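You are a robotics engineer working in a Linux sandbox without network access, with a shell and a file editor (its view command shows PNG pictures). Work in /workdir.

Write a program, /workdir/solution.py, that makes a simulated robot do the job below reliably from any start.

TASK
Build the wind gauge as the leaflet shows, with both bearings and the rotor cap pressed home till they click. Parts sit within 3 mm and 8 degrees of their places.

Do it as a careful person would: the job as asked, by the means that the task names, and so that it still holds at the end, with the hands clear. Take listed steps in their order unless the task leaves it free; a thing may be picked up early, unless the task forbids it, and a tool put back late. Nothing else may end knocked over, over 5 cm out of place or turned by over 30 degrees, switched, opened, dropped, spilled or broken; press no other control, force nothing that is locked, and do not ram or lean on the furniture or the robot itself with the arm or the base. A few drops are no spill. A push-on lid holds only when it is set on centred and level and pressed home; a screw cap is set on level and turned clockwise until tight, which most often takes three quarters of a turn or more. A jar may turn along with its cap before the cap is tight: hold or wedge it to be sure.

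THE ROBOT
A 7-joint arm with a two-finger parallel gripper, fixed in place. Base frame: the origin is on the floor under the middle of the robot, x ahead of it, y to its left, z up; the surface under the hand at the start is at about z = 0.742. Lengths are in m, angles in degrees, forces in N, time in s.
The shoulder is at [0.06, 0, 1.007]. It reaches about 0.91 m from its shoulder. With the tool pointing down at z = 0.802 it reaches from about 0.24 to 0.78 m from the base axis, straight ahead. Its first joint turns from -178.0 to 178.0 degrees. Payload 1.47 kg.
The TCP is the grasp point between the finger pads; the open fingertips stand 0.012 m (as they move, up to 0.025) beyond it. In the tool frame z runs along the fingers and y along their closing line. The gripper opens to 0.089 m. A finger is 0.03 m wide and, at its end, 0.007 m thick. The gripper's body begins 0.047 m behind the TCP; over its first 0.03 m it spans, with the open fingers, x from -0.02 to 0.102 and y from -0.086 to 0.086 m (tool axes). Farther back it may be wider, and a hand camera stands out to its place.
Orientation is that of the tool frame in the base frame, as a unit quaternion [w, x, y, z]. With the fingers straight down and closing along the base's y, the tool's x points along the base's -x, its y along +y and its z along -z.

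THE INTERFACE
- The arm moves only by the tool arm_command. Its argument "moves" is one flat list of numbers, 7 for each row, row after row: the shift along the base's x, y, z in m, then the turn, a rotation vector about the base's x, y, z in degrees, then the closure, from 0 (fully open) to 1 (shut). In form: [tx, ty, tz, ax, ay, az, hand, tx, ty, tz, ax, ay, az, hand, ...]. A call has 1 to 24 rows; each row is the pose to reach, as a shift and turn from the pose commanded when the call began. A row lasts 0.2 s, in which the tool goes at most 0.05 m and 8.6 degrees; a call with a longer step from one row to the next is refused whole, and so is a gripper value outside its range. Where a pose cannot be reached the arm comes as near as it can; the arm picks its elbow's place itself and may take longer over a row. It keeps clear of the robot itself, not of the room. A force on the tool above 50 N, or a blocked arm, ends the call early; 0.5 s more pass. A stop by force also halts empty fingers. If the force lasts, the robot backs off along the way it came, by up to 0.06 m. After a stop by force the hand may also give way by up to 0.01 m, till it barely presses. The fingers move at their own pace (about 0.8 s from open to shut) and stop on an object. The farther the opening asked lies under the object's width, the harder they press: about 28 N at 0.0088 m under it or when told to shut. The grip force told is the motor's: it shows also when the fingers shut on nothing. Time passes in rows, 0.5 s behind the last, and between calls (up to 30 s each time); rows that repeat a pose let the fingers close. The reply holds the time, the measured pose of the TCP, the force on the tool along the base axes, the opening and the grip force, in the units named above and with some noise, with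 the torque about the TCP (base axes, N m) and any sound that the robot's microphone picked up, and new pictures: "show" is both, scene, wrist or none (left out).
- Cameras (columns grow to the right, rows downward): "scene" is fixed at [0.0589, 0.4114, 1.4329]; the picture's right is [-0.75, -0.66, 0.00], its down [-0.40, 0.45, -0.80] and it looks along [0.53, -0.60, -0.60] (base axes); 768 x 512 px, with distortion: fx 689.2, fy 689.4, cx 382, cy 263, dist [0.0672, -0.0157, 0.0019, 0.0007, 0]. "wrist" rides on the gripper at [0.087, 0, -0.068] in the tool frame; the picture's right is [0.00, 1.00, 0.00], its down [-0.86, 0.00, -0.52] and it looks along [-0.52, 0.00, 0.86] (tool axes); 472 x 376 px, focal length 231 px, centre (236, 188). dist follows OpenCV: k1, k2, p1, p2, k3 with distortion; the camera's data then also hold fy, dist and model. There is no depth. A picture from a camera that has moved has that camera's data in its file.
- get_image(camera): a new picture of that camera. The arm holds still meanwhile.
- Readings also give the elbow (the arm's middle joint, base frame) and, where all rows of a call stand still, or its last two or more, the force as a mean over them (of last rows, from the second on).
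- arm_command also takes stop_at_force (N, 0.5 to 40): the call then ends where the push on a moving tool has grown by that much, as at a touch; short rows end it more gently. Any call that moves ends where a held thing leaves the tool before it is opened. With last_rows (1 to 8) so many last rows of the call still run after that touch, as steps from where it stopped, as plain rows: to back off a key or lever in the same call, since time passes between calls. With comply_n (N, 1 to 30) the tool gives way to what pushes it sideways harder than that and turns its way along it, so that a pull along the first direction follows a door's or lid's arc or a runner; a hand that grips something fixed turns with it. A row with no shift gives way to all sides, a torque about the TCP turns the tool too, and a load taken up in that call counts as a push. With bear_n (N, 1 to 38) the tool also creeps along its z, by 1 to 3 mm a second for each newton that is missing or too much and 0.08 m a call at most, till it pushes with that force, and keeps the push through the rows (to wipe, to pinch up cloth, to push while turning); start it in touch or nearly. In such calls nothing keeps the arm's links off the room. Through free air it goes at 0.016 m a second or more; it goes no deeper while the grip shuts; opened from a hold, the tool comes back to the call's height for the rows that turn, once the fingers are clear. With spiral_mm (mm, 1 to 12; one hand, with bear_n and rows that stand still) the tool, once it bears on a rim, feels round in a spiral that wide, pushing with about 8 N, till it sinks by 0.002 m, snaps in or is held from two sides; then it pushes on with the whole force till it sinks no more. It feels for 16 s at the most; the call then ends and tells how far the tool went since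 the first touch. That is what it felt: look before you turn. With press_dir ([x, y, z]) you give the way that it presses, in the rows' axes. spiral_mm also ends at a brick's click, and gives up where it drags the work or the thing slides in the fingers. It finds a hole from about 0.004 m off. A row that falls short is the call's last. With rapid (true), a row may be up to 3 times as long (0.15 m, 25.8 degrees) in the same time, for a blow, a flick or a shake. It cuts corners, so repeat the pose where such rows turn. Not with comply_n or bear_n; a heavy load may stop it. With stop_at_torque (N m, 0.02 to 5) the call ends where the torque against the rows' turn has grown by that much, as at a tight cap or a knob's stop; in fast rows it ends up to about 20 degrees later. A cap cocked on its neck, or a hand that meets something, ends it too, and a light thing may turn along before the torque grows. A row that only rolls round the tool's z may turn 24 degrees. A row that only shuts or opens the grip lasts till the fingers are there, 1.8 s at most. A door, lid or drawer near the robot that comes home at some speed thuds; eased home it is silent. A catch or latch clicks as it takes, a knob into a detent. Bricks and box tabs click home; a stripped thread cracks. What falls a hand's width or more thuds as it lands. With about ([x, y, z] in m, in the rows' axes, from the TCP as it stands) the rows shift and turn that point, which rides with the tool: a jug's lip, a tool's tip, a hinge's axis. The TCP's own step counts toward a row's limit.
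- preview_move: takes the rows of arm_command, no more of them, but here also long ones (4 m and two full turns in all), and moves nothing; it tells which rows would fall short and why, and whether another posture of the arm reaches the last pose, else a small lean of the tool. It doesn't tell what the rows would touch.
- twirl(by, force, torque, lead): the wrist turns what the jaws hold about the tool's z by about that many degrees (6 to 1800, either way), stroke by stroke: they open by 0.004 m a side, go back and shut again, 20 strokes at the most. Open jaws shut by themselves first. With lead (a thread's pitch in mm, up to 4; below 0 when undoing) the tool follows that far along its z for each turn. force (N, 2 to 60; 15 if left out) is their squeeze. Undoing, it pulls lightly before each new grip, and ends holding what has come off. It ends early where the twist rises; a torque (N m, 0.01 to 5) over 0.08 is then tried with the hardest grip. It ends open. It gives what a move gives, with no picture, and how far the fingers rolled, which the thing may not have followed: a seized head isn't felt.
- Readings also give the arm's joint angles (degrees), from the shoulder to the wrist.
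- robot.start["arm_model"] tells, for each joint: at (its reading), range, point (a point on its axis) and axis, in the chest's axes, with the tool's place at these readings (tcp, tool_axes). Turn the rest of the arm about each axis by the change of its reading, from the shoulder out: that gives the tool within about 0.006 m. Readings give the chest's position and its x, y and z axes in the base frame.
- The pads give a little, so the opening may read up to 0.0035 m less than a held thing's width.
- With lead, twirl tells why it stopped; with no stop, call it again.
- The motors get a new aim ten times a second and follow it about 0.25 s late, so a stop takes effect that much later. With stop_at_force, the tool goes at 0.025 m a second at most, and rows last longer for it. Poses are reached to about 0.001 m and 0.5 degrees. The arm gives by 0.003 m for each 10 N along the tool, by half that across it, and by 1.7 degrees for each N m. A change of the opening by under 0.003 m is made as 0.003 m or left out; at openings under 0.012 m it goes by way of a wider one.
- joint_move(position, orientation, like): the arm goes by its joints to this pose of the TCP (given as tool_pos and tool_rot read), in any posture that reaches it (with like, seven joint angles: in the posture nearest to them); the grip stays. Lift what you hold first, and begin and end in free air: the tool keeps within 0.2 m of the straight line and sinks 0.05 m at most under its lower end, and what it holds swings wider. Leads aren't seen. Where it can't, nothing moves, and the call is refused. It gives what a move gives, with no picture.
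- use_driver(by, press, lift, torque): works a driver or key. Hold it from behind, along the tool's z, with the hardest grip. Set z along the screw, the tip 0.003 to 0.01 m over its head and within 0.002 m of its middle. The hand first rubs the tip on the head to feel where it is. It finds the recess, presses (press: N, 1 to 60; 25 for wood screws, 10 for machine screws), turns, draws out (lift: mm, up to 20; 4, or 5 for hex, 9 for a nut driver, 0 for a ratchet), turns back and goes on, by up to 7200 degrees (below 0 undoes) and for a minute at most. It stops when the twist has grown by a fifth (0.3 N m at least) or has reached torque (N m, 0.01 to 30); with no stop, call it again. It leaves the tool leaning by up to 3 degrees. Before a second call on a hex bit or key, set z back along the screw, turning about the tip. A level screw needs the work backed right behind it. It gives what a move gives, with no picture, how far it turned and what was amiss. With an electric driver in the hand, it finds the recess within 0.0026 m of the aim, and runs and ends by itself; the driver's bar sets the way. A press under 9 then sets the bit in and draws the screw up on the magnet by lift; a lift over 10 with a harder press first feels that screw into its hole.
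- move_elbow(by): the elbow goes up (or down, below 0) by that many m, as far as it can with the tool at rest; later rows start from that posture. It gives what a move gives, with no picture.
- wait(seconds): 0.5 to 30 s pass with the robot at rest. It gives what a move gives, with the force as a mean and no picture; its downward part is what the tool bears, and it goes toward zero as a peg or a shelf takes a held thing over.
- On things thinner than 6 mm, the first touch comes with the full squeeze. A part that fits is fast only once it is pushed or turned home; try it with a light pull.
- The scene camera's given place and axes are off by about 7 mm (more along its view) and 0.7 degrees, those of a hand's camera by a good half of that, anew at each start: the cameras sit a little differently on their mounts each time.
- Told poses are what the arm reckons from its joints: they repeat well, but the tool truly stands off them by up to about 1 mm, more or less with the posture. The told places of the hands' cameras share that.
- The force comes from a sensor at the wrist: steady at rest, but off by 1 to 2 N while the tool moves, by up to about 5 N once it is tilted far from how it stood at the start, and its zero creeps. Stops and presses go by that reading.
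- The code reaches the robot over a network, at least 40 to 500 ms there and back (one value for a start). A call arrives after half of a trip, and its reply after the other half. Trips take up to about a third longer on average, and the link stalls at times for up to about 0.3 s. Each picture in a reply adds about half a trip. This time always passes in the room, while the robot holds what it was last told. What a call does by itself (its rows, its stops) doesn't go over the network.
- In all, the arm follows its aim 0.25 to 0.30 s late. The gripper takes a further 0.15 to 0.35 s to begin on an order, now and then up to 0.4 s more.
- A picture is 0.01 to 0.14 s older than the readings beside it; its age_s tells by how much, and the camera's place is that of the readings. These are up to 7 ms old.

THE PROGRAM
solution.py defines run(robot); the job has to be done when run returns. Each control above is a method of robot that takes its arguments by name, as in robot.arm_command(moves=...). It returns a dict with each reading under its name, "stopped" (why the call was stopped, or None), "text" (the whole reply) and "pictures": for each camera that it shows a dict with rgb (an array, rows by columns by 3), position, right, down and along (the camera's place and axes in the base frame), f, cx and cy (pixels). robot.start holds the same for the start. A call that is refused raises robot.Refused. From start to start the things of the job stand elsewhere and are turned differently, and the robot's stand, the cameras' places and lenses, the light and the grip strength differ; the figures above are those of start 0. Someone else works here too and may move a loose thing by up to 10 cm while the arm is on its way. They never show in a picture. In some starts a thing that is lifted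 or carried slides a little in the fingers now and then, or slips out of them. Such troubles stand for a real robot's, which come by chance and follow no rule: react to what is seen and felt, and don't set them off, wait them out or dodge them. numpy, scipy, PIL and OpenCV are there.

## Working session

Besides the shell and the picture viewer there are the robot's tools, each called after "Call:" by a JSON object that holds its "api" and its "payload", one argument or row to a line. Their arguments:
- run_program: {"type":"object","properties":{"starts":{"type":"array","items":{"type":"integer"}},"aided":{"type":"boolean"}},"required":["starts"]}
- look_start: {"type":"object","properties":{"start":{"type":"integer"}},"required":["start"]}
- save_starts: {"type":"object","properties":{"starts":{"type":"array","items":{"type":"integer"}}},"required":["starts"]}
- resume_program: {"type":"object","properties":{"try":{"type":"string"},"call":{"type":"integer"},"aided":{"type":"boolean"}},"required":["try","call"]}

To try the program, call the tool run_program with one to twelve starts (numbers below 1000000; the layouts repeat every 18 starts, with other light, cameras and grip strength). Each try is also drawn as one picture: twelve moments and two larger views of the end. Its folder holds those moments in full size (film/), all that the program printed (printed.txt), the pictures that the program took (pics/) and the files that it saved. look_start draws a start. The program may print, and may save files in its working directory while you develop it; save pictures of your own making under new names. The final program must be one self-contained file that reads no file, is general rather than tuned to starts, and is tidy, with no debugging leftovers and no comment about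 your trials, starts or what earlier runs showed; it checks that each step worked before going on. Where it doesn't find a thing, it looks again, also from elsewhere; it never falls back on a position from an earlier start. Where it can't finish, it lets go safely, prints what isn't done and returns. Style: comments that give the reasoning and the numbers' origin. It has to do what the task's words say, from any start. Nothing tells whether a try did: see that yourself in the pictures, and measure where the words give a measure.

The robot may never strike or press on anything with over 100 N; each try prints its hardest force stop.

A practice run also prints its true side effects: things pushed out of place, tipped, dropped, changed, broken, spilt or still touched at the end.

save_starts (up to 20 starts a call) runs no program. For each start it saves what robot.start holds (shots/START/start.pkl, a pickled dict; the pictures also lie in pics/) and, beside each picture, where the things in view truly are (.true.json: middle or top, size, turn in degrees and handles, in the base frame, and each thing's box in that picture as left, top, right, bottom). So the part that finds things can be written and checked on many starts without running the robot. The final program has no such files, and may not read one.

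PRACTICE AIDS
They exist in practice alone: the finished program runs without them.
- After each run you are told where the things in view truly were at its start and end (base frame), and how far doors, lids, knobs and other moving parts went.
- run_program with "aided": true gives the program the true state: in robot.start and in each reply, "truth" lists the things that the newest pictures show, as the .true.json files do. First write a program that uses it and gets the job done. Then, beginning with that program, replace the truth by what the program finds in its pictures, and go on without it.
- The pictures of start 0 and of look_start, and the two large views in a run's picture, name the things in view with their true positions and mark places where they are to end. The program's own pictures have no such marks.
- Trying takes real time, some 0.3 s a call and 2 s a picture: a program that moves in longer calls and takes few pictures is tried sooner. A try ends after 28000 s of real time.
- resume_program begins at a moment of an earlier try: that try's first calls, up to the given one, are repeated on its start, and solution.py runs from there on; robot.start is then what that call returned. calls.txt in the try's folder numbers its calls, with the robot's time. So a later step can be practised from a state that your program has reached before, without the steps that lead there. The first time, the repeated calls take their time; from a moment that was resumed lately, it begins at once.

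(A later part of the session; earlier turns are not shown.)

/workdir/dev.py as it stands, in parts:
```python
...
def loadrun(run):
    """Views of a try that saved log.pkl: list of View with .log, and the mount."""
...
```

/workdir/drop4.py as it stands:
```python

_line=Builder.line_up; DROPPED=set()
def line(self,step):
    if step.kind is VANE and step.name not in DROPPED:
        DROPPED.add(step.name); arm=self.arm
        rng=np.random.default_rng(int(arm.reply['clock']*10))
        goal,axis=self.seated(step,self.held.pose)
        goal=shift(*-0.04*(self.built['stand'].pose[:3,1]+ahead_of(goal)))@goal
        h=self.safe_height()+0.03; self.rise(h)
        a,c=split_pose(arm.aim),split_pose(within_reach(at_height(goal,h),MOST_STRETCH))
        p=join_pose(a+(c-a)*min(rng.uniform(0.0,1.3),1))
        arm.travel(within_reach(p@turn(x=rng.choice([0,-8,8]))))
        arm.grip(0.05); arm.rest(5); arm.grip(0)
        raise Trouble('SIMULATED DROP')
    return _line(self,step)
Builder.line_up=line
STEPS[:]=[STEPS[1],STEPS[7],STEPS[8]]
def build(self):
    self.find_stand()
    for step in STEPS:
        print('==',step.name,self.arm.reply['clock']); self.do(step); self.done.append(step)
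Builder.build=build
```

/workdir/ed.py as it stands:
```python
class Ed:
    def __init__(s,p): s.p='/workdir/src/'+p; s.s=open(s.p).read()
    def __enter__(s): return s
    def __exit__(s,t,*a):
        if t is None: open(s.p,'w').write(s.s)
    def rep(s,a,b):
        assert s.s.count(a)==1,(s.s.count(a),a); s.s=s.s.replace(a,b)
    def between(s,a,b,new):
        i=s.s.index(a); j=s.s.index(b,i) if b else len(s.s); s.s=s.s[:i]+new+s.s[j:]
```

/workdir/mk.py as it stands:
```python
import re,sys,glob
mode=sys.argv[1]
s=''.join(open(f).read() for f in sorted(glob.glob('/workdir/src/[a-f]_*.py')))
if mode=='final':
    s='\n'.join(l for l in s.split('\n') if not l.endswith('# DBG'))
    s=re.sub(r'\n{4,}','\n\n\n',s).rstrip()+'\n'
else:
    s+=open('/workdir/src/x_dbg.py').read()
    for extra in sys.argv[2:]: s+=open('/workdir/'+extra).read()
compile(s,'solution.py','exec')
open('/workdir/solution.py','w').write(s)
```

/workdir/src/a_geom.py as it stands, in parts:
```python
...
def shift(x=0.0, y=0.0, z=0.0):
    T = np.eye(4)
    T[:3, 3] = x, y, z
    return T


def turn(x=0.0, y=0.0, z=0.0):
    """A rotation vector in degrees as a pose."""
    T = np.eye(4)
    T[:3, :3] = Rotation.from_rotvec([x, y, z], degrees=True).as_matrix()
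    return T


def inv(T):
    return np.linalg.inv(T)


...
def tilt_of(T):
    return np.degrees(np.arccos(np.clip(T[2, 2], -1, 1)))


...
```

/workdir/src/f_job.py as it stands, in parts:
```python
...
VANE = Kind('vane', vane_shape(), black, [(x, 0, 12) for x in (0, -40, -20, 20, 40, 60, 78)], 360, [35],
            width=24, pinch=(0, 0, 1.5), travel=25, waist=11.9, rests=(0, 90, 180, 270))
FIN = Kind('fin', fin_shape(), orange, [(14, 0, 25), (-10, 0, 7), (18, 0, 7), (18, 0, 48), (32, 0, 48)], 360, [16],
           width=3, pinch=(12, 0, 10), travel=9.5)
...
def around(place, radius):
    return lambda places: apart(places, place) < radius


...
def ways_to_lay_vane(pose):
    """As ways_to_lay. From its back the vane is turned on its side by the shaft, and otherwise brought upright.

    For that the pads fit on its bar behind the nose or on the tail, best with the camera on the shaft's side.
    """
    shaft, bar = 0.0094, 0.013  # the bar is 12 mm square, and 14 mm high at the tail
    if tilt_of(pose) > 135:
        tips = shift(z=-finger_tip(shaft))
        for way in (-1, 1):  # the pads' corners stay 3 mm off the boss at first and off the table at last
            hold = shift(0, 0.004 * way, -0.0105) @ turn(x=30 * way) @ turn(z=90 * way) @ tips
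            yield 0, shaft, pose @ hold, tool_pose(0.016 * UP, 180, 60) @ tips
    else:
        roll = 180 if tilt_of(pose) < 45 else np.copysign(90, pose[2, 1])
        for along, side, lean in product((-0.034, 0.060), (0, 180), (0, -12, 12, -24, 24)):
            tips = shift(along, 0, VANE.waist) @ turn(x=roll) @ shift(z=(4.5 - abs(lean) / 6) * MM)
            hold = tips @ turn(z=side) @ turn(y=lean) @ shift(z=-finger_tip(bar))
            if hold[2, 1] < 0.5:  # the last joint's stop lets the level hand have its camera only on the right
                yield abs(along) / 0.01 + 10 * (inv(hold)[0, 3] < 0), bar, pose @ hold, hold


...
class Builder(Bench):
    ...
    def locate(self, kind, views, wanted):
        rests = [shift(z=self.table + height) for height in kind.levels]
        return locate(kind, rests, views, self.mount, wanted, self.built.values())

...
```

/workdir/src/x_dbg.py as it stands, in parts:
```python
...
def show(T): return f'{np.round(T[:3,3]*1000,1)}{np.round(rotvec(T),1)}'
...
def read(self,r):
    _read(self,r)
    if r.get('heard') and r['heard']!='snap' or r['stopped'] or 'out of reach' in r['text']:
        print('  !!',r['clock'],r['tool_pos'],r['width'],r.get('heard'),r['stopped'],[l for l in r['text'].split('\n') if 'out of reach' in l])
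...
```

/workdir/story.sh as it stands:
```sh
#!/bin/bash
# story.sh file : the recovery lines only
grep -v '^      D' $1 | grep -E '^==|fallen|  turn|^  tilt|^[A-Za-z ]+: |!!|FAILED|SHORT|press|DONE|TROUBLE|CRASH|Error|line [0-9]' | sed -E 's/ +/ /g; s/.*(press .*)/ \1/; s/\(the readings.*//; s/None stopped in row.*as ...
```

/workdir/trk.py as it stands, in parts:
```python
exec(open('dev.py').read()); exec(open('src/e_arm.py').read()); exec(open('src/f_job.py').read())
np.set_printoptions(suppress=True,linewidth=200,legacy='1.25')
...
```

```bash
cd /workdir && cat > /tmp/e.py <<'EOF'
from ed import Ed
with Ed('f_job.py') as e:
    e.rep("""        rests = [shift(z=self.table + height) for height in kind.levels]
        return locate(""","""        leans = (0, -8, 8) if kind is FIN else (0,)  # the fin has that much play in its holder
        rests = [shift(z=self.table + height) @ turn(x=lean) for height in kind.levels for lean in leans]
        return locate(""")
EOF
PYTHONPATH=. python3 /tmp/e.py; cat > t.py <<'EOF'
exec(open('trk.py').read().split("if __name__")[0])
import time
for run,pl,tb in (('038_start254',[0.615,-0.396,0.78],0.741),('038_start256',[0.651,-0.27,0.784],0.745),('038_start251',[0.547,-0.469,0.781],0.742)):
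    vs,m=loadrun('runs/'+run)
    print([(v.n,v.log['tag']) for v in vs if 'look_twice' in str(v.log['tag'])][-12:])
    tw=[v for v in vs if 'look_twice' in str(v.log['tag'])]
    for pair in zip(tw[::2],tw[1::2]):
      for leans in ((0,),(0,-8,8)):
        t=time.time()
        rests=[shift(z=tb+0.016)@turn(x=l) for l in leans]
        f=locate(FIN,rests,list(pair),m,around(np.array(pl),0.16))
        if f: print(pair[0].n,leans,[round(s,2) for s,_ in f[:3]],show(f[0][1].pose),round(tilt_of(f[0][1].pose),1),round(time.time()-t,1))
EOF
python3 t.py
```

```text
[(305, 'look_at<look_twice<find<pick<do'), (307, 'look_at<look_twice<find<pick<do'), (316, 'look_at<look_twice<find<pick<do'), (318, 'look_at<look_twice<find<pick<do'), (327, 'look_at<look_twice<find<pick<do'), (329, 'look_at<look_twice<find<pick<do'), (332, 'look_at<look_twice<find<pick<do'), (334, 'look_at<look_twice<find<pick<do'), (336, 'look_at<look_twice<find<pick<do'), (338, 'look_at<look_twice<find<pick<do'), (347, 'look_at<look_twice<find<pick<do'), (349, 'look_at<look_twice<find<pick<do')]
44 (0,) [0.9, 0.14, 0.1] [ 611.97 -384.62  757.24] [ -0.31   0.33 -97.25] 0.4 3.2
44 (0, -8, 8) [0.9, 0.29, 0.21] [ 611.97 -384.62  757.24] [ -0.31   0.33 -97.25] 0.4 6.3
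117 (0,) [0.85, 0.22, 0.17] [ 612.89 -384.09  757.79] [  0.36   0.03 -97.95] 0.3 4.5
117 (0, -8, 8) [0.85, 0.21, 0.17] [ 612.89 -384.09  757.79] [  0.36   0.03 -97.95] 0.3 9.1
305 (0,) [0.45, 0.27, 0.22] [ 612.87 -384.31  757.29] [ -1.75   2.27 -90.24] 2.6 4.0
305 (0, -8, 8) [0.84, 0.2, 0.17] [ 613.39 -384.36  757.3 ] [ -5.62   6.21 -96.06] 7.4 7.4
316 (0,) [0.48, 0.21, 0.19] [ 613.62 -384.33  757.42] [ -1.59   2.17 -89.89] 2.4 4.0
316 (0, -8, 8) [0.85, 0.25, 0.17] [ 613.13 -384.27  757.18] [ -6.2    7.06 -96.84] 8.3 7.7
327 (0,) [0.45, 0.23, 0.14] [ 614.33 -383.31  757.4 ] [ -1.3    1.25 -89.15] 1.6 3.9
327 (0, -8, 8) [0.84, 0.24, 0.17] [ 613.06 -383.91  757.15] [ -6.39   7.26 -97.12] 8.6 7.8
336 (0,) [0.76, 0.47, 0.22] [ 613.89 -437.32  757.  ] [-0.31 -0.39 85.04] 0.5 3.1
336 (0, -8, 8) [0.79, 0.22, 0.2] [ 612.82 -384.16  756.91] [ -6.76   7.22 -97.25] 8.7 5.7
347 (0,) [0.42, 0.25, 0.18] [ 613.78 -383.31  757.75] [ -1.53   1.87 -89.73] 2.2 3.9
347 (0, -8, 8) [0.81, 0.27, 0.15] [ 612.93 -383.81  757.48] [ -6.17   7.03 -96.73] 8.3 7.5
[(48, 'look_at<look_twice<find<pick<do'), (51, 'look_at<look_twice<find<pick<do'), (123, 'look_at<look_twice<find<pick<do'), (125, 'look_at<look_twice<find<pick<do'), (250, 'look_at<look_twice<find<pick<do'), (252, 'look_at<look_twice<find<pick<do')]
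48 (0,) [0.9, 0.33, 0.11] [ 650.8  -258.75  761.35] [ -0.48  -0.05 -90.67] 0.4 3.7
48 (0, -8, 8) [0.9, 0.33, 0.17] [ 650.8  -258.75  761.35] [ -0.48  -0.05 -90.67] 0.4 6.9
123 (0,) [0.88, 0.21, 0.16] [ 651.18 -258.78  761.54] [ -0.01  -0.11 -91.13] 0.1 4.5
123 (0, -8, 8) [0.88, 0.21, 0.17] [ 651.18 -258.78  761.54] [ -0.01  -0.11 -91.13] 0.1 9.2
250 (0,) [0.86, 0.24, 0.16] [ 651.5  -258.91  761.98] [ -0.09  -0.33 -90.85] 0.3 4.0
250 (0, -8, 8) [0.85, 0.24, 0.16] [ 651.54 -258.74  762.  ] [ -0.1   -0.39 -90.87] 0.4 7.9
[(46, 'look_at<look_twice<find<pick<do'), (49, 'look_at<look_twice<find<pick<do'), (114, 'look_at<look_twice<find<pick<do'), (116, 'look_at<look_twice<find<pick<do'), (272, 'look_at<look_twice<find<pick<do'), (274, 'look_at<look_twice<find<pick<do')]
46 (0,) [0.79, 0.34, 0.24] [ 548.13 -458.31  757.26] [ -0.55   0.42 -98.49] 0.6 3.9
46 (0, -8, 8) [0.79, 0.24, 0.13] [ 548.13 -458.31  757.26] [ -0.55   0.42 -98.49] 0.6 7.1
114 (0,) [0.77, 0.25, 0.2] [ 548.95 -458.22  757.88] [  0.3    0.21 -99.54] 0.3 4.3
114 (0, -8, 8) [0.76, 0.25, 0.24] [ 548.96 -458.41  757.88] [  0.17   0.23 -99.85] 0.2 8.5
272 (0,) [0.83, 0.18, 0.11] [ 547.74 -458.56  757.35] [ -0.48   0.37 -98.73] 0.5 4.2
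272 (0, -8, 8) [0.83, 0.18, 0.18] [ 547.64 -458.65  757.32] [ -0.6    0.39 -98.74] 0.6 8.4
```

```bash
cd /workdir && cat > /tmp/e.py <<'EOF'
from ed import Ed
with Ed('f_job.py') as e:
    e.rep("""            if hold[2, 1] < 0.5:  # the last joint's stop lets the level hand have its camera only on the right
                yield abs(along) / 0.01 + 10 * (inv(hold)[0, 3] < 0), bar, pose @ hold, hold
""","""            # The last joint's stop lets a level hand have its camera only on the right. Held the other way
            # round, the vane is just carried into the open and laid on the rim of its boss again.
            laid = np.eye(4) if hold[2, 1] < 0.5 else shift(z=VANE.width / 2) @ turn(x=roll)
            yield abs(along) / 0.01 + 10 * (inv(hold)[0, 3] < 0), bar, pose @ hold, laid @ hold
""")
EOF
PYTHONPATH=. python3 /tmp/e.py; python3 mk.py debug drop4.py; cat src/x_dbg.py; grep -n "tilt" runs/037_start252/printed.txt | cut -c1-200
```

```text
import pickle
np.set_printoptions(suppress=True,linewidth=200,legacy='1.25')
def show(T): return f'{np.round(T[:3,3]*1000,1)}{np.round(rotvec(T),1)}'
MID=dict(bearing=[0,0,.007],hub=[0,0,-.0125],scoop=[.036,.0075,.005],cap=[0,0,.008],vane=[.0025,0,-.0036],fin=[.01,0,.023],arm=[0,0,.046])
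def things(a,name): return [t for t in a.reply.get('truth',[]) if t['name'].endswith(name)]
def truth(a,name,pose):
    c=apply(pose,MID[name]); ts=things(a,name)
    if ts:
        t=min(ts,key=lambda t:np.linalg.norm(c-t['centre'])); print('  T tilt',t['tilt'],'err',((c-t['centre'])*1000).round(1),round(wrap(yaw_of(pose)-t['yaw'],dict(hub=120,cap=.01,bearing=.01).get(name,360)),1))
    else: print()
def inhand(b,kind,part,view,tag):
    LOG[-1].update(kind=kind.name,held=part.pose.copy(),what=tag)
    truth(b.arm,kind.name,b.arm.tool@part.pose)
def dump(b):
    h=b.arm.holding; b.arm.holding=None; b.arm.rest(5); b.arm.look(); b.arm.holding=h
    for t in b.arm.reply.get('truth',[]):
        if any(t['name'].endswith(n) for n in [*MID,'tray']): print('      D',t['name'],t['centre'],t.get('yaw'),t.get('tilt'))
LOG=[]; B=[]
_look=Arm.look
def look(self):
    import sys
    v=_look(self); f=sys._getframe(1); v.n=len(LOG); names=[]
    while f and len(names)<5: names.append(f.f_code.co_name); f=f.f_back
    LOG.append(dict(tag='<'.join(n for n in names if n[0]!='<'),width=self.width,tool=self.tool,clock=self.reply['clock'],truth=self.reply.get('truth'),q=self.reply['joint angles'],cam=v.camera[:3,3].copy(),built={k:x.pose.copy() for k,x in B[0].built.items()}))
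    return v
Arm.look=look
_read=Arm._read
def read(self,r):
    _read(self,r)
    if r.get('heard') and r['heard']!='snap' or r['stopped'] or 'out of reach' in r['text']:
        print('  !!',r['clock'],r['tool_pos'],r['width'],r.get('heard'),r['stopped'],[l for l in r['text'].split('\n') if 'out of reach' in l])
Arm._read=read
_init=Builder.__init__
def init(self,robot): B.append(self); _init(self,robot)
Builder.__init__=init
_run=run
def run(robot):
    try: _run(robot)
    except Exception:
        import traceback; print('CRASH',traceback.format_exc())
    print('DONE',B[0].arm.reply['clock'])
    pickle.dump((LOG,B[0].mount),open('log.pkl','wb'))
    print('.\n'*3+' '*3000+'.')
3:  T tilt 0 err [-0.  -0.4  0.5] -0.3
6:  found [0.88, 0.83]  T tilt 0 err [-0.5 -1.5  0.3] -0.0
8:  near 0.93  T tilt 0 err [-0.3 -1.   0.6] -0.0
9:  near 0.99  T tilt 0 err [-0.1 -1.   1.1] -0.0
10:  T tilt 0 err [-0.5 -0.5  1.2] -0.0
11:   stand 0.74 1 [ 0.1 -0. ]   best [0.1 0.3 0.6] [-0.1  0.1 -0. ] 0.95  T tilt 0 err [-0.7 -0.2  0.3] 0.0
12:   stand 0.77 2 [-0.   0.1]   best [ 0.  -0.1 -0. ] [-0.1 -0.  -0. ] 0.95  T tilt 0 err [-0.3  0.3  0.2] 0.0
14:   stand 0.8 2 [ 0.3 -0. ]   best [0.3 0.  0.2] [-0.3  0.2 -0. ] 0.91  result [0.  0.3 0.2][-0.  -0.3  0. ] 0.91  T tilt 0 err [ 0.5 -0.8  0.8] -0.0
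18:  found [0.25, 0.22, 0.04]  found [0.8]  T tilt 2 err [-0.1 -1.1  0.4] 0.1
20:  near 0.81  T tilt 2 err [-0.1 -0.6  0.7] 0.1
21:  near 0.74  T tilt 2 err [-0.2 -0.7  0.8] 0.1
22:  T tilt 2 err [ 0.3 -0.7  0.9] 0.1
36:   stand 0.79 2 [0. 0.]   best [-0.4 -0.3 -0.6] [-0.6  1.5  0.1] 0.19  result [ 0.1 -0.5 -2.3][-1.1 -1.6  0.8] 0.07  T tilt 98 err [-15.8  96.6  75.7] 9.5
37:   stand 0.8 4 [ 0.4 -0.2]  fallen [0.37, 0.3, 0.29, 0.23]  fallen [0.61, 0.57, 0.52, 0.47]  fallen [0.45, 0.19]  fallen [0.29, 0.13]  fallen [0.19, 0.16]  fallen [0.71, 0.62, 0.48, 0.45]  fallen [
38:  tilt 100 [0.221 0.022 0.021]
```

Call:
{"api": "run_program", "payload": {
  "starts": [252,254,255,257,258],
  "aided": true
}}

```text
start 252: the program ran to its end; ended at 299 s after 142 calls; force stops 0; side effects: none; picture: runs/039_start252/film.png
truly, at the start (base frame, m): wind gauge arm middle [0.643, -0.187, 0.786], turned -95.0 degrees; rotor hub middle [0.701, 0.179, 0.78], turned -95.0 degrees; wind scoop middle [0.726, 0.086, 0.765], turned -95.0 degrees; wind scoop middle [0.651, 0.093, 0.765], turned -95.0 degrees; wind scoop middle [0.576, 0.099, 0.765], turned -95.0 degrees; wind vane middle [0.629, -0.489, 0.772], turned -91.0 degrees; tail fin middle [0.554, -0.471, 0.78], turned -91.0 degrees; sealed bearing middle [0.485, -0.449, 0.751], turned -91.0 degrees; sealed bearing middle [0.484, -0.524, 0.751], turned -91.0 degrees; rotor cap middle [0.602, 0.188, 0.752], turned -95.0 degrees; rotor parts tray middle [0.645, 0.114, 0.757], turned -95.0 degrees
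truly, at the end (base frame, m): wind gauge arm middle [0.643, -0.187, 0.786], turned -95.0 degrees; rotor hub middle [0.701, 0.179, 0.78], turned -95.0 degrees; wind scoop middle [0.726, 0.086, 0.765], turned -95.0 degrees; wind scoop middle [0.651, 0.093, 0.765], turned -95.0 degrees; wind scoop middle [0.576, 0.099, 0.765], turned -95.0 degrees; wind vane middle [0.608, -0.446, 0.756], turned -121.0 degrees; tail fin middle [0.554, -0.47, 0.78], turned -91.0 degrees; sealed bearing middle [0.633, -0.296, 0.834], turned -86.0 degrees; sealed bearing middle [0.483, -0.524, 0.751], turned -91.0 degrees; rotor cap middle [0.602, 0.188, 0.752], turned -95.0 degrees
                                                                                                                                                                                                                                                                                                                                                                                                                                                                                                                                                                                                                                                                                                                                                                                                                                                                                                                                                                                                                                                                                                                                                                                                                                                                                                                                                                                                                                                                                                                                                                                                                                                                                                                                                                                              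                                                                                                                                                                                                                                                                                                                                                                                                                                                                                                                                                                                                                                                                                                                                                                                                    .

start 254: the program ran to its end; ended at 654 s after 295 calls; force stops 0; side effects: none; picture: runs/039_start254/film.png
truly, at the start (base frame, m): wind gauge arm middle [0.648, -0.085, 0.787], turned -92.0 degrees; rotor hub middle [0.685, 0.284, 0.78], turned -92.0 degrees; wind scoop middle [0.715, 0.192, 0.766], turned -92.0 degrees; wind scoop middle [0.64, 0.195, 0.766], turned -92.0 degrees; wind scoop middle [0.565, 0.197, 0.766], turned -92.0 degrees; wind vane middle [0.683, -0.423, 0.773], turned -98.0 degrees; tail fin middle [0.611, -0.396, 0.78], turned -98.0 degrees; sealed bearing middle [0.544, -0.367, 0.752], turned -98.0 degrees; sealed bearing middle [0.534, -0.442, 0.752], turned -98.0 degrees; rotor cap middle [0.585, 0.287, 0.753], turned -92.0 degrees
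truly, at the end (base frame, m): wind gauge arm middle [0.648, -0.085, 0.787], turned -92.0 degrees; rotor hub middle [0.685, 0.284, 0.78], turned -92.0 degrees; wind scoop middle [0.715, 0.192, 0.766], turned -92.0 degrees; wind scoop middle [0.64, 0.195, 0.766], turned -92.0 degrees; wind scoop middle [0.565, 0.197, 0.766], turned -92.0 degrees; wind vane middle [0.644, -0.198, 0.84], turned -92.0 degrees; tail fin middle [0.641, -0.269, 0.881], turned -92.0 degrees; sealed bearing middle [0.544, -0.367, 0.752], turned -98.0 degrees; sealed bearing middle [0.644, -0.195, 0.835], turned -88.0 degrees; rotor cap middle [0.585, 0.287, 0.753], turned -92.0 degrees
                                                                                                                                                                                                                                                                                                                                                                                                                                                                                                                                                                                                                                                                                                                                                                                                                                                                                                                                                                                                                                                                                                                                                                                                                                                                                                                                                                                                                                                                                                                                                                                                                                                                                                                                                                                               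                                                                                                                                                                                                                                                                                                                                                                                                                                                                                                                                                                                                                                                                                                                                                                                                   .

start 255: the program ran to its end; ended at 482 s after 201 calls; force stops 0; side effects: none; picture: runs/039_start255/film.png
truly, at the start (base frame, m): wind gauge arm middle [0.656, -0.17, 0.783], turned -92.0 degrees; rotor hub middle [0.691, 0.199, 0.777], turned -92.0 degrees; wind scoop middle [0.721, 0.107, 0.762], turned -92.0 degrees; wind scoop middle [0.646, 0.109, 0.762], turned -92.0 degrees; wind scoop middle [0.571, 0.111, 0.762], turned -92.0 degrees; wind vane middle [0.681, -0.471, 0.769], turned -96.0 degrees; tail fin middle [0.608, -0.446, 0.777], turned -96.0 degrees; sealed bearing middle [0.541, -0.418, 0.748], turned -96.0 degrees; sealed bearing middle [0.533, -0.493, 0.748], turned -96.0 degrees; rotor cap middle [0.591, 0.202, 0.749], turned -92.0 degrees
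truly, at the end (base frame, m): wind gauge arm middle [0.656, -0.17, 0.783], turned -92.0 degrees; rotor hub middle [0.691, 0.199, 0.777], turned -92.0 degrees; wind scoop middle [0.721, 0.107, 0.762], turned -92.0 degrees; wind scoop middle [0.646, 0.109, 0.762], turned -92.0 degrees; wind scoop middle [0.571, 0.111, 0.762], turned -92.0 degrees; wind vane middle [0.609, -0.26, 0.749], turned -69.0 degrees; tail fin middle [0.609, -0.446, 0.777], turned -96.0 degrees; sealed bearing middle [0.541, -0.418, 0.748], turned -96.0 degrees; sealed bearing middle [0.652, -0.28, 0.831], turned -90.0 degrees; rotor cap middle [0.591, 0.202, 0.749], turned -92.0 degrees
                                                                                                                                                                                                                                                                                                                                                                                                                                                                                                                                                                                                                                                                                                                                                                                                                                                                                                                                                                                                                                                                                                                                                                                                                                                                                                                                                                                                                                                                                                                                                                                                                                                                                                                                                                                               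                                                                                                                                                                                                                                                                                                                                                                                                                                                                                                                                                                                                                                                                                                                                                                                                   .

start 257: the program ran to its end; ended at 1256 s after 482 calls; force stops 0; side effects: none; picture: runs/039_start257/film.png
truly, at the start (base frame, m): wind gauge arm middle [0.709, -0.061, 0.786], turned -87.0 degrees; rotor hub middle [0.714, 0.31, 0.78], turned -87.0 degrees; wind scoop middle [0.751, 0.221, 0.765], turned -87.0 degrees; wind scoop middle [0.676, 0.217, 0.765], turned -87.0 degrees; wind scoop middle [0.601, 0.213, 0.765], turned -87.0 degrees; wind vane middle [0.746, -0.347, 0.772], turned -93.0 degrees; tail fin middle [0.673, -0.326, 0.78], turned -93.0 degrees; sealed bearing middle [0.604, -0.302, 0.751], turned -93.0 degrees; sealed bearing middle [0.6, -0.377, 0.751], turned -93.0 degrees; rotor cap middle [0.614, 0.304, 0.752], turned -87.0 degrees
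truly, at the end (base frame, m): wind gauge arm middle [0.709, -0.061, 0.786], turned -87.0 degrees; rotor hub middle [0.714, 0.31, 0.78], turned -87.0 degrees; wind scoop middle [0.751, 0.221, 0.765], turned -87.0 degrees; wind scoop middle [0.676, 0.217, 0.765], turned -87.0 degrees; wind scoop middle [0.601, 0.213, 0.765], turned -87.0 degrees; wind vane middle [0.715, -0.174, 0.839], turned -88.0 degrees; tail fin middle [0.717, -0.245, 0.881], turned -88.0 degrees; sealed bearing middle [0.603, -0.302, 0.751], turned -93.0 degrees; sealed bearing middle [0.715, -0.171, 0.834], turned -72.0 degrees; rotor cap middle [0.614, 0.304, 0.752], turned -87.0 degrees
                                                                                                                                                                                                                                                                                                                                                                                                                                                                                                                                                                                                                                                                                                                                                                                                                                                                                                                                                                                                                                                                                                                                                                                                                                                                                                                                                                                                                                                                                                                                                                                                                                                                                                                                                                                              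                                                                                                                                                                                                                                                                                                                                                                                                                                                                                                                                                                                                                                                                                                                                                                                                    .

start 258: the program ran to its end; ended at 819 s after 324 calls; force stops 0; side effects: none; picture: runs/039_start258/film.png
truly, at the start (base frame, m): wind gauge arm middle [0.666, -0.008, 0.794], turned -89.0 degrees; rotor hub middle [0.686, 0.362, 0.787], turned -89.0 degrees; wind scoop middle [0.72, 0.272, 0.773], turned -89.0 degrees; wind scoop middle [0.645, 0.271, 0.773], turned -89.0 degrees; wind scoop middle [0.57, 0.27, 0.773], turned -89.0 degrees; wind vane middle [0.703, -0.345, 0.78], turned -97.0 degrees; tail fin middle [0.631, -0.319, 0.788], turned -97.0 degrees; sealed bearing middle [0.564, -0.29, 0.759], turned -97.0 degrees; sealed bearing middle [0.555, -0.364, 0.759], turned -97.0 degrees; rotor cap middle [0.586, 0.361, 0.76], turned -89.0 degrees; vane parts tray middle [0.633, -0.339, 0.765], turned -97.0 degrees
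truly, at the end (base frame, m): wind gauge arm middle [0.666, -0.008, 0.794], turned -89.0 degrees; rotor hub middle [0.686, 0.362, 0.787], turned -89.0 degrees; wind scoop middle [0.72, 0.272, 0.773], turned -89.0 degrees; wind scoop middle [0.645, 0.271, 0.773], turned -89.0 degrees; wind scoop middle [0.57, 0.27, 0.773], turned -89.0 degrees; wind vane middle [0.667, -0.121, 0.847], turned -88.0 degrees; tail fin middle [0.67, -0.192, 0.889], turned -88.0 degrees; sealed bearing middle [0.563, -0.29, 0.759], turned -97.0 degrees; sealed bearing middle [0.667, -0.118, 0.842], turned -71.0 degrees; rotor cap middle [0.586, 0.361, 0.76], turned -89.0 degrees
                                                                                                                                                                                                                                                                                                                                                                                                                                                                                                                                                                                                                                                                                                                                                                                                                                                                                                                                                                                                                                                                                                                                                                                                                                                                                                                                                                                                                                                                                                                                                                                                                                                                                                                                                                                                  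                                                                                                                                                                                                                                                                                                                                                                                                                                                                                                                                                                                                                                                                                                                                                                                                .
```

```bash
cd /workdir && for s in 252 255 257 258; do echo "#### $s"; ./story.sh runs/039_start$s/printed.txt 2500 | tail -3; done
```

```text
#### 252
== vane bearing 69.2| press [-1. 2. 19.] ['snap'] [-0.1 -0. -2.5]
== vane 162.9|vane: SIMULATED DROP.| stand 0.75 4 [ 0.5 -0.3] f0.56, 0.25 T tilt 92 err [-0.4 -0.2 0.7] 4.7| tilt 91 [ 0.273 -0.017 0.015]|Stopped: the fingers cannot get at the vane.|Not done: vane, fin.|DONE 298.8|
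#### 255
== vane bearing 65.5| press [-1. 1. 29.] ['snap'] [ 0. 0.3 -2.5]
== vane 162.6|vane: SIMULATED DROP.| stand 0.8 4 [-0.1 -0. ] f0.5, 0.29 T tilt 92 err [-14.7 -5.4 15.2] 83.6| tilt 176 [ 0.11 -0.053 0.026]| turn 44 9 [ 14. -30. -160.] [ -0. -17. 32.] 90|Picking up the vane: the fingers did not close on the vane.| stand 0.8 4 [0. 0.] f0.45, 0.32 f0.73, 0.59 f0.74, 0.2 T tilt 92 err [0.5 0.5 0.4] -3.6| tilt 92 [ 0.104 -0.038 0.011]|Stopped: the fingers cannot get at the vane.|Not done: vane, fin.|DONE 481.7|
#### 257
== vane bearing 78.1| press [-0. 0. 23.] ['snap'] [ 0. 0.1 -2.3]
== vane 184.8|vane: SIMULATED DROP.| stand 0.64 4 [ 0.1 -0.2] f0.67, 0.32 f0.71, 0.11 T tilt 180 err [0. 0.6 0.1] 71.5| tilt 179 [ 0.091 -0.123 0.025]| turn 35 9 [ 6. -30. -170.] [ -0. -16. 32.] 90| turn weight 0.65| stand 0.58 4 [0.2 0.1] f0.47, 0.39 f0.19 f0.69, 0.53 f0.66, 0.16 T tilt 92 err [-0.3 0. -0.6] -4.2| tilt 90 [-0.006 -0.198 0.011]| turn 20 13 [ 1. -28. 3.] [40. 16. 42.] 0| !! 696.9 [0.4545, -0.0521, 0.7698] 0.0256 touch|Picking up the vane: something is in the way of the fingers.| stand 0.59 4 [ 0.9 -0. ] f0.46, 0.38 f0.71, 0.53 f0.68, 0.18 T tilt 92 err [-0.3 0.2 -0.7] -4.0| tilt 90 [-0.006 -0.199 0.011]| turn 75 13 [-1. 20. 3.] [40. 16. 7.] 0| turn weight 0.6
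== fin 1135.4|DONE 1255.5|
#### 258
== vane bearing 80.1| press [-1. 0. 31.] ['snap'] [-0.7 0.1 -1.7]
== vane 203.6|vane: SIMULATED DROP.| stand 0.66 4 [ 0.1 -0.1] f0.58, 0.33 T tilt 90 err [ 0. -0.7 -1. ] -6.2| tilt 91 [ 0.142 -0.03 0.014]| turn 24 13 [17. -2. 84.] [43. 16. 32.] 0| turn weight 0.39
== fin 705.0|DONE 818.5|
```

```bash
cd /workdir && python3 mk.py final && awk 'length>120' solution.py; wc -l solution.py; grep -n "DBG\|truth\|pickle\|open(" solution.py; python3 -m pyflakes solution.py 2>&1 | head; python3 - <<'EOF'
import ast,re
s=open('solution.py').read(); t=ast.parse(s)
names=[n.name for n in ast.walk(t) if isinstance(n,(ast.FunctionDef,ast.ClassDef))]
names+=[x.id for n in t.body if isinstance(n,ast.Assign) for x in n.targets if isinstance(x,ast.Name)]
names+=[a.asname or a.name for n in t.body if isinstance(n,(ast.Import,ast.ImportFrom)) for a in n.names]
print([n for n in names if len(re.findall(r'\b'+n+r'\b',s))<2])
for f in ast.walk(t):
    if isinstance(f,ast.FunctionDef):
        st={n.id for n in ast.walk(f) if isinstance(n,ast.Name) and isinstance(n.ctx,ast.Store)}|{a.arg for a in f.args.args}
        ld={n.id for n in ast.walk(f) if isinstance(n,ast.Name) and isinstance(n.ctx,ast.Load)}
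        u=st-ld-{'_','self'}
        if u: print(f.name,u)
EOF
sed -n 1,430p solution.py
```

```text
1670 solution.py
python3.13: No module named pyflakes
['run']
"""Builds the wind gauge in the leaflet's order: both bearings, hub, three scoops, cap, vane and fin.

Everything is found with the hand camera, by fitting edge models of the kit's parts to its pictures.
The stand serves to calibrate that camera and gives the table's height. Each part is measured again in
the fingers, together with its seat, then felt into the seat and looked at afterwards. Bearings and cap
are pressed until the microphone hears them click. A fallen bearing, hub, cap or vane is sought, brought
upright and set in anew. At the end rotor and vane are checked, and turned into line if they have spun.
"""
from contextlib import suppress
from itertools import product

import cv2
import numpy as np
from scipy.ndimage import map_coordinates
from scipy.spatial import ConvexHull, cKDTree
from scipy.spatial.transform import Rotation

MM = 0.001
UP = np.array([0.0, 0.0, 1.0])
SHOULDER = np.array([0.06, 0.0, 1.007])


# ---------------------------------------------------------------- poses (4 x 4 matrices)

def shift(x=0.0, y=0.0, z=0.0):
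    T = np.eye(4)
    T[:3, 3] = x, y, z
    return T


def turn(x=0.0, y=0.0, z=0.0):
    """A rotation vector in degrees as a pose."""
    T = np.eye(4)
    T[:3, :3] = Rotation.from_rotvec([x, y, z], degrees=True).as_matrix()
    return T


def inv(T):
    return np.linalg.inv(T)


def apply(T, points):
    return np.asarray(points) @ T[:3, :3].T + T[:3, 3]


def rotvec(R):
    return Rotation.from_matrix(R[:3, :3]).as_rotvec(degrees=True)


def yaw_of(T):
    return np.degrees(np.arctan2(T[1, 0] - T[0, 1], T[0, 0] + T[1, 1]))


def tilt_of(T):
    return np.degrees(np.arccos(np.clip(T[2, 2], -1, 1)))


def upright(position, yaw):
    return shift(*position) @ turn(z=yaw)


def wrap(angle, period=360.0):
    return (angle + period / 2) % period - period / 2


def unit(v):
    v = np.asarray(v, float)
    return v / np.maximum(np.linalg.norm(v, axis=-1, keepdims=True), 1e-12)


# ---------------------------------------------------------------- edge models

class Shape:
    """A thing's edges as points with tangents, and convex solids that hide edges.

    It is built from sizes in mm and answers in m.
    """

    def __init__(self, spacing=1.5):
        self.spacing = spacing
        self.points, self.tangents = np.zeros((0, 3)), np.zeros((0, 3))
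        self.solids, self.cones, self.domes = [], [], []

    def _steps(self, length):
        n = max(2, int(round(length / self.spacing)))
        return (np.arange(n)[:, None] + 0.5) / n

    def _add(self, points, tangents):
        self.points = np.vstack([self.points, points * MM])
        self.tangents = np.vstack([self.tangents, np.broadcast_to(tangents, points.shape)])

    @staticmethod
    def _spokes(axis, fractions):
        u = unit(np.cross(axis, [0.3, 0.5, 0.1]))
        return np.cos(2 * np.pi * fractions) * u + np.sin(2 * np.pi * fractions) * np.cross(axis, u)

    def solid(self, corners):
        corners = np.asarray(corners, float) * MM
        planes = np.unique(np.round(ConvexHull(corners).equations, 6), axis=0)
        self.solids.append((planes, corners))
        return self

    def line(self, a, b):
        a, b = np.array(a, float), np.array(b, float)
        self._add(a + (b - a) * self._steps(np.linalg.norm(b - a)), unit(b - a))
        return self

    def loop(self, corners):
        for a, b in zip(corners, np.roll(corners, 1, axis=0)):
            self.line(a, b)
        return self

    def circle(self, centre, radius, axis=UP):
        spokes = self._spokes(axis, self._steps(2 * np.pi * radius))
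        self._add(centre + radius * spokes, np.cross(axis, spokes))
        return self

    def prism(self, corners, depth):
        corners = np.array(corners, float)
        for corner in corners:
            self.line(corner, corner + depth)
        return self.loop(corners).loop(corners + depth).solid(np.vstack([corners, corners + depth]))

    def box(self, x0, x1, half_width, z0, z1):
        return self.prism(rectangle(x0, x1, half_width, z0), [0, 0, z1 - z0])

    def cone(self, a, b, radius_a, radius_b):
        a, b = np.array(a, float), np.array(b, float)
        spokes = self._spokes(unit(b - a), np.arange(24)[:, None] / 24)
        self.cones.append((a, b, radius_a, radius_b))
        return self.solid(np.vstack([a + radius_a * spokes, b + radius_b * spokes]))

    def cylinder(self, radius, z0, z1, x=0.0):
        self.circle([x, 0, z0], radius).circle([x, 0, z1], radius)
        return self.cone([x, 0, z0], [x, 0, z1], radius, radius)

    def dome(self, centre, radius, axis):
        centre, axis = np.array(centre, float), np.array(axis, float)
        spokes = self._spokes(axis, np.arange(16)[:, None] / 16)
        rings = [np.cos(a) * spokes + np.sin(a) * axis for a in np.radians([0, 22, 45, 67, 85])]
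        self.domes.append((centre, radius, axis))
        return self.circle(centre, radius, axis).solid(centre + radius * np.vstack(rings))

    def include(self, other, pose):
        """Add another shape, standing at that pose."""
        def placed(point):
            return apply(pose, point * MM) / MM

        self._add(placed(other.points / MM), other.tangents @ pose[:3, :3].T)
        self.cones += [(placed(a), placed(b), *radii) for a, b, *radii in other.cones]
        self.domes += [(placed(centre), radius, pose[:3, :3] @ axis) for centre, radius, axis in other.domes]
        for _, corners in other.solids:
            self.solid(placed(corners / MM))

    def edges(self, eye):
        """The sharp edges, and the outlines of the round surfaces as seen from eye."""
        seen = Shape(self.spacing)
        seen.points, seen.tangents = self.points, self.tangents
        for a, b, radius_a, radius_b in self.cones:
            axis, ray = unit(b - a), eye / MM - a
            across = ray - axis * (ray @ axis)
            radius_at_eye = radius_a + (radius_b - radius_a) * (ray @ axis) / np.linalg.norm(b - a)
            cos = radius_at_eye / max(np.linalg.norm(across), 1e-9)
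            if abs(cos) < 0.8:
                for side in (-1, 1):
                    spoke = cos * unit(across) + side * np.sqrt(1 - cos ** 2) * np.cross(axis, unit(across))
                    seen.line(a + radius_a * spoke, b + radius_b * spoke)
        for centre, radius, axis in self.domes:
            ray = eye / MM - centre
            cos = min(radius / np.linalg.norm(ray), 1.0)
            spokes = self._spokes(unit(ray), self._steps(2 * np.pi * radius))
            normals = cos * unit(ray) + np.sqrt(1 - cos ** 2) * spokes
            on_dome = normals @ axis > 0
            seen._add(centre + radius * normals[on_dome], np.cross(unit(ray), spokes[on_dome]))
        return seen.points, seen.tangents

    def hides(self, points, eye, margin):
        """Which points lie behind one of the solids, these being grown by margin."""
        hidden = np.zeros(len(points), bool)
        for planes, _ in self.solids:
            outside = points @ planes[:, :3].T + planes[:, 3] - margin
            rate = (eye - points) @ planes[:, :3].T
            rate[np.abs(rate) < 1e-12] = 1e-12
            cut = -outside / rate
            enter = np.where(rate < 0, cut, 0).max(axis=1, initial=0)
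            leave = np.where(rate > 0, cut, 1).min(axis=1, initial=1)
            hidden |= enter < leave
        return hidden

    def corners(self):
        return np.vstack([corners for _, corners in self.solids])

    def distance(self, points):
        """About how far the nearest of the points is from the solids; below zero inside."""
        return min((points @ planes[:, :3].T + planes[:, 3]).max(axis=1).min() for planes, _ in self.solids)


def rectangle(x0, x1, half_width, z):
    return np.array([[x0, -half_width, z], [x1, -half_width, z], [x1, half_width, z], [x0, half_width, z]], float)


# The kit's parts. All sizes are in mm, measured by fitting these models to close pictures.
# Each part's x runs along the gauge's arm, from its SPEED end to its DIRECTION end.

def stand_shape():
    """Origin on the table, under the middle of the arm."""
    shape = Shape(3.0).box(-75, 75, 55, 0, 13).box(-129, 129, 11.2, 46, 62).cone([0, 0, 13], [0, 0, 46], 11, 11)
    shape.spacing = 1.5
    for x in (-110, 110):
        shape.cylinder(20, 62, 92, x).circle([x, 0, 92], 15.2)
    return shape


def bearing_shape():
    """Origin in the middle of the lower face."""
    shape = Shape().cylinder(15, 0, 14)
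    for radius in (12.4, 7.8, 4.9):
        shape.circle([0, 0, 0], radius).circle([0, 0, 14], radius)
    return shape


def hub_shape():
    """Origin in the middle of the face with the three sockets."""
    shape = Shape().cylinder(23.9, -15.9, 0).cylinder(4.7, -43.5, -16)
    shape.circle([0, 0, 0], 6.9).cone([0, 0, 0], [0, 0, 9.3], 6.9, 6.9).circle([0, 0, 9.8], 6.4)
    shape.cone([0, 0, 10], [0, 0, 17.6], 3.9, 3.9).circle([0, 0, 18.1], 3.4)
    for angle in (0, 120, 240):
        shape.loop(apply(turn(z=angle), rectangle(8.55, 18.4, 4.9, 0)))
    return shape


def scoop_shape():
    """Origin where the peg meets the bar."""
    shape = Shape(1.0).box(-4.9, 35, 5.8, 0.4, 9.6).box(-4.7, 4.7, 4.7, -11.6, 0)
    return shape.dome([55.8, 0, 4.9], 20.8, [0, 1, 0])


def cap_shape():
    """Origin in the middle of the lower face."""
    shape = Shape().circle([0, 0, 0], 14.9).cone([0, 0, 0], [0, 0, 12.5], 15, 15)
    return shape.circle([0, 0, 14.5], 13.6).circle([0, 0, 0], 4.1).solid([*rectangle(-5, 5, 5, 12), (0, 0, 16)])


def vane_shape():
    """Origin where the shaft meets the boss."""
    shape = Shape().cylinder(11.8, 0, 19.4).cylinder(4.7, -27.5, 0)
    shape.box(-49.8, 41.8, 5.9, 6, 17.8).box(41.8, 82.8, 5.9, 4.5, 18.1)
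    shape.cone([-50, 0, 12], [-61, 0, 12], 7.3, 7.3).cone([-63, 0, 12], [-78, 0, 12], 7.0, 0.5)
    shape.spacing = 1.0
    return shape.loop(rectangle(46.05, 78.55, 1.85, 18.1))


def fin_shape():
    """Origin where the middle of the tab meets the blade."""
    blade = [[-20.1, -1.5, 0], [23.8, -1.5, 0], [40.2, -1.5, 55.3], [12.9, -1.5, 55.3]]
    return Shape(1.0).prism(blade, [0, 3, 0]).box(-15.7, 15.7, 1.5, -9.5, 0)


# ---------------------------------------------------------------- measuring in pictures

def finger_tip(width):
    """How far the fingertips stand beyond the TCP: 12 mm when open, 25 mm at most, on 55 mm links."""
    return np.sqrt(0.055 ** 2 - (width / 2 - 0.009) ** 2) - 0.030


def hand_shape(width):
    """The fingers, their links and the palm in the tool frame, as things that hide edges."""
    shape, half, tip = Shape(), width / 2 / MM, finger_tip(width) / MM
    for side in (-1, 1):
        pad = [(half, tip), (half + 7, tip), (half, tip - 50), (half + 18, tip - 45)]
        link = [(half + 2, tip - 45), (half + 26, tip - 42), (half + 36, tip - 62), (50, -90), (8, -90)]
        for outline, reach in ((pad, 16), (link, 20)):
            shape.solid([(x, side * y, z) for y, z in outline for x in (-reach, reach)])
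    return shape.solid([(x, y, z) for x in (-38, 38) for y in (-60, 60) for z in (-51, -100)])


def wrist_shape():
    """The palm, the wrist, the camera on its stalk and the block opposite it, in the tool frame."""
    shape = Shape().cone([0, 0, -105], [0, 0, -300], 40, 50).cone([30, 0, -125], [92, 0, -85], 8, 8)
    shape.solid(np.vstack([rectangle(-20, 20, 45, -47), rectangle(-30, 30, 48, -110)]))
    return shape.box(75, 116, 16, -104, -59).box(-56, -30, 22, -130, -88)


class View:
    """A picture of the hand camera, with the told poses of camera and tool."""

    def __init__(self, reply):
        picture = reply['pictures']['wrist']
        self.rgb = picture['rgb'].astype(np.float32)
        self.f = picture['f']
        self.centre = np.array([picture['cx'], picture['cy']]) - 0.5  # pixel middles are whole numbers here
        self.camera = shift(*picture['position'])
        axes = np.array([picture['right'], picture['down'], picture['along']]).T
        self.camera[:3, :3] = Rotation.from_matrix(axes).as_matrix()
        self.tool = reply['tool']
        self.hand = hand_shape(reply['width'])
        # The weakest brightness slope that counts as an edge, from the picture's own grain.
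        smooth = cv2.blur(self.rgb, (1, 3))
        self.faint = max(1.5, 2.2 * np.median(np.linalg.norm(smooth[:, 2:] - smooth[:, :-2], axis=2)) / 2)

    def pixels(self, points):
        return self.centre + self.f * points[..., :2] / np.maximum(points[..., 2:], 1e-3)

    def inside(self, pixels, border):
        size = np.array(self.rgb.shape[1::-1])
        return np.all((pixels > border) & (pixels < size - 1 - border), axis=-1)

    def colours(self, pixels):
        rows_columns = np.moveaxis(pixels[..., ::-1], -1, 0)
        return np.stack([map_coordinates(self.rgb[..., c], rows_columns, order=1, mode='nearest')
                         for c in range(3)], axis=-1)

    def edge_offsets(self, pixels, normals, reach):
        """How far along each normal the likeliest edge lies (pixels), and how clear it is (0 to 1)."""
        steps = np.arange(-reach - 1.5, reach + 1.75, 0.5)
        along = normals[:, ::-1] * [1, -1]
        line = pixels[:, None] + steps[:, None] * normals[:, None]
        profile = sum(self.colours(line + k * along[:, None]) for k in (-1, 0, 1)) / 3
        slope = np.linalg.norm(profile[:, 4:] - profile[:, :-4], axis=2) / 2
        before, here, after = slope[:, :-2], slope[:, 1:-1], slope[:, 2:]
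        steps = steps[3:-3]
        clear = np.clip(1 - self.faint / np.maximum(here, 1e-6), 0, 1) * (here >= before) * (here > after)
        best = np.argmax(clear * np.sqrt(here) * np.exp(-(steps / reach) ** 2), axis=1)
        pick = np.arange(len(pixels)), best
        bend = np.minimum(before[pick] - 2 * here[pick] + after[pick], -1e-6)
        return steps[best] + np.clip(0.25 * (before[pick] - after[pick]) / bend, -0.5, 0.5), clear[pick]


class Body:
    """A shape at a pose: in the base frame, or in the tool frame while it is held."""

    def __init__(self, shape, pose, held=False):
        self.shape, self.pose, self.held = shape, pose, held

    def pose_in(self, view):
        return view.tool @ self.pose if self.held else self.pose

    def pivot(self):
        """The frame in which it may shift and turn: its own, or while held the tool's at the pads' ends."""
        return inv(self.pose) @ shift(z=0.019) if self.held else np.eye(4)

    def middle(self):
        return apply(self.pose, (self.shape.points.min(axis=0) + self.shape.points.max(axis=0)) / 2)


def visible_edges(body, view, mount, others=()):
    """The body's edge points that the view can see: their index, place, pixel and normal in the picture."""
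    camera, pose = view.camera @ mount, body.pose_in(view)
    eye = apply(inv(pose), camera[:3, 3])
    points, tangents = body.shape.edges(eye)
    to_camera = inv(camera) @ pose
    ahead = apply(to_camera, points)
    pixels = view.pixels(ahead)
    step = view.pixels(apply(to_camera, points + 0.1 * MM * tangents)) - pixels
    end_on = np.linalg.norm(step, axis=1) < 0.3 * 0.1 * MM * view.f / np.maximum(ahead[:, 2], 1e-3)
    keep = (ahead[:, 2] > 0.03) & view.inside(pixels, 3) & ~end_on
    keep[keep] = ~body.shape.hides(points[keep], eye, -0.15 * MM)
    covers = [(view.hand, view.tool, 1.5 * MM)]
    covers += [(other.shape, other.pose_in(view), -0.15 * MM) for other in others if other is not body]
    for shape, place, margin in covers:
        local = inv(place) @ pose
        keep[keep] = ~shape.hides(apply(local, points[keep]), apply(local, eye), margin)
    return np.flatnonzero(keep), points[keep], pixels[keep], unit(step[keep])[:, ::-1] * [1, -1]


def fit(free, views, mount, scene=(), reaches=(5, 4, 3, 2, 2, 1.5), mount_doubt=None):
    """Move the bodies until their edges lie on those in the views; returns the camera's mount.

    free holds pairs of a body and the doubt about its present pose: mm along and degrees about the
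    axes of its pivot. With mount_doubt the camera's place on the hand is fitted too.
    """
    bodies = [body for body, _ in free]
    doubts = [doubt for _, doubt in free] + [mount_doubt or (0,) * 6]
    scale = np.tile([MM] * 3 + [np.pi / 180] * 3, len(doubts))
    prior = 1 / (np.maximum(np.concatenate(doubts), 1e-4) * scale) ** 2
    moved = np.zeros(len(prior))
    for reach in reaches:
        normal, pull = np.diag(prior), -prior * moved
        for view in views:
            for k, body in enumerate(bodies):
                _, points, pixels, normals = visible_edges(body, view, mount, [*bodies, *scene])
                if len(points) < 8:
                    continue
                offsets, weights = view.edge_offsets(pixels, normals, reach)
                weights /= (1 + (offsets / max(0.5, reach / 2.5)) ** 2) ** 2
                points = apply(inv(body.pivot()), points)
                to_camera = inv(view.camera @ mount) @ body.pose_in(view) @ body.pivot()
                ahead = apply(to_camera, points)
                by_camera = np.c_[normals, -(normals * ahead[:, :2]).sum(axis=1) / ahead[:, 2]]
                by_camera *= view.f / ahead[:, 2:]
                by_body = by_camera @ to_camera[:3, :3]
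                J = np.zeros((len(points), len(prior)))
                J[:, 6 * k:6 * k + 6] = np.c_[by_body, np.cross(points, by_body)]
                J[:, -6:] = -np.c_[by_camera, np.cross(ahead, by_camera)]
                normal += J.T @ (J * weights[:, None])
                pull += J.T @ (weights * offsets)
        step = np.linalg.solve(normal, pull)
        moved += step
        steps = [shift(*s[:3]) @ turn(*np.degrees(s[3:])) for s in step.reshape(-1, 6)]
        for body, change in zip(bodies, steps):
            body.pose = body.pose @ body.pivot() @ change @ inv(body.pivot())
        mount = mount @ steps[-1]
    return mount


def support(body, views, mount, scene=()):
    """The share of the body's visible edges that the views really show within a pixel."""
    found = []
    for view in views:
        _, _, pixels, normals = visible_edges(body, view, mount, scene)
        if len(pixels):
            offsets, clear = view.edge_offsets(pixels, normals, 2.5)
            found.extend((np.abs(offsets) < 0.8) * np.minimum(2 * clear, 1))
    return float(np.mean(found)) if len(found) >= 20 else 0.0


def fit_best(body, starts, doubt, views, mount, scene):
    """Fit from several poses, since a fit finds only nearby edges. A mm from its present pose costs 0.01 support."""
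    trials = [Body(body.shape, pose, body.held) for pose in starts]
    scores = []
    for trial in trials:
        fit([(trial, doubt)], views, mount, scene, reaches=(3, 3, 2, 2, 1.5, 1.5))
        scores.append(support(trial, views, mount, scene) - 0.01 * np.linalg.norm(trial.middle() - body.middle()) / MM)
    body.pose = trials[np.argmax(scores)].pose


# ---------------------------------------------------------------- finding things

DIRECTIONS = 8  # edge directions told apart while searching
```

```bash
cd /workdir && cp solution.py final_v3.py && rm -rf src_old7 && cp -r src src_old7 && md5sum solution.py
```

```text
0f977d44fab32a50bc6d81c705b22c9b  solution.py
```

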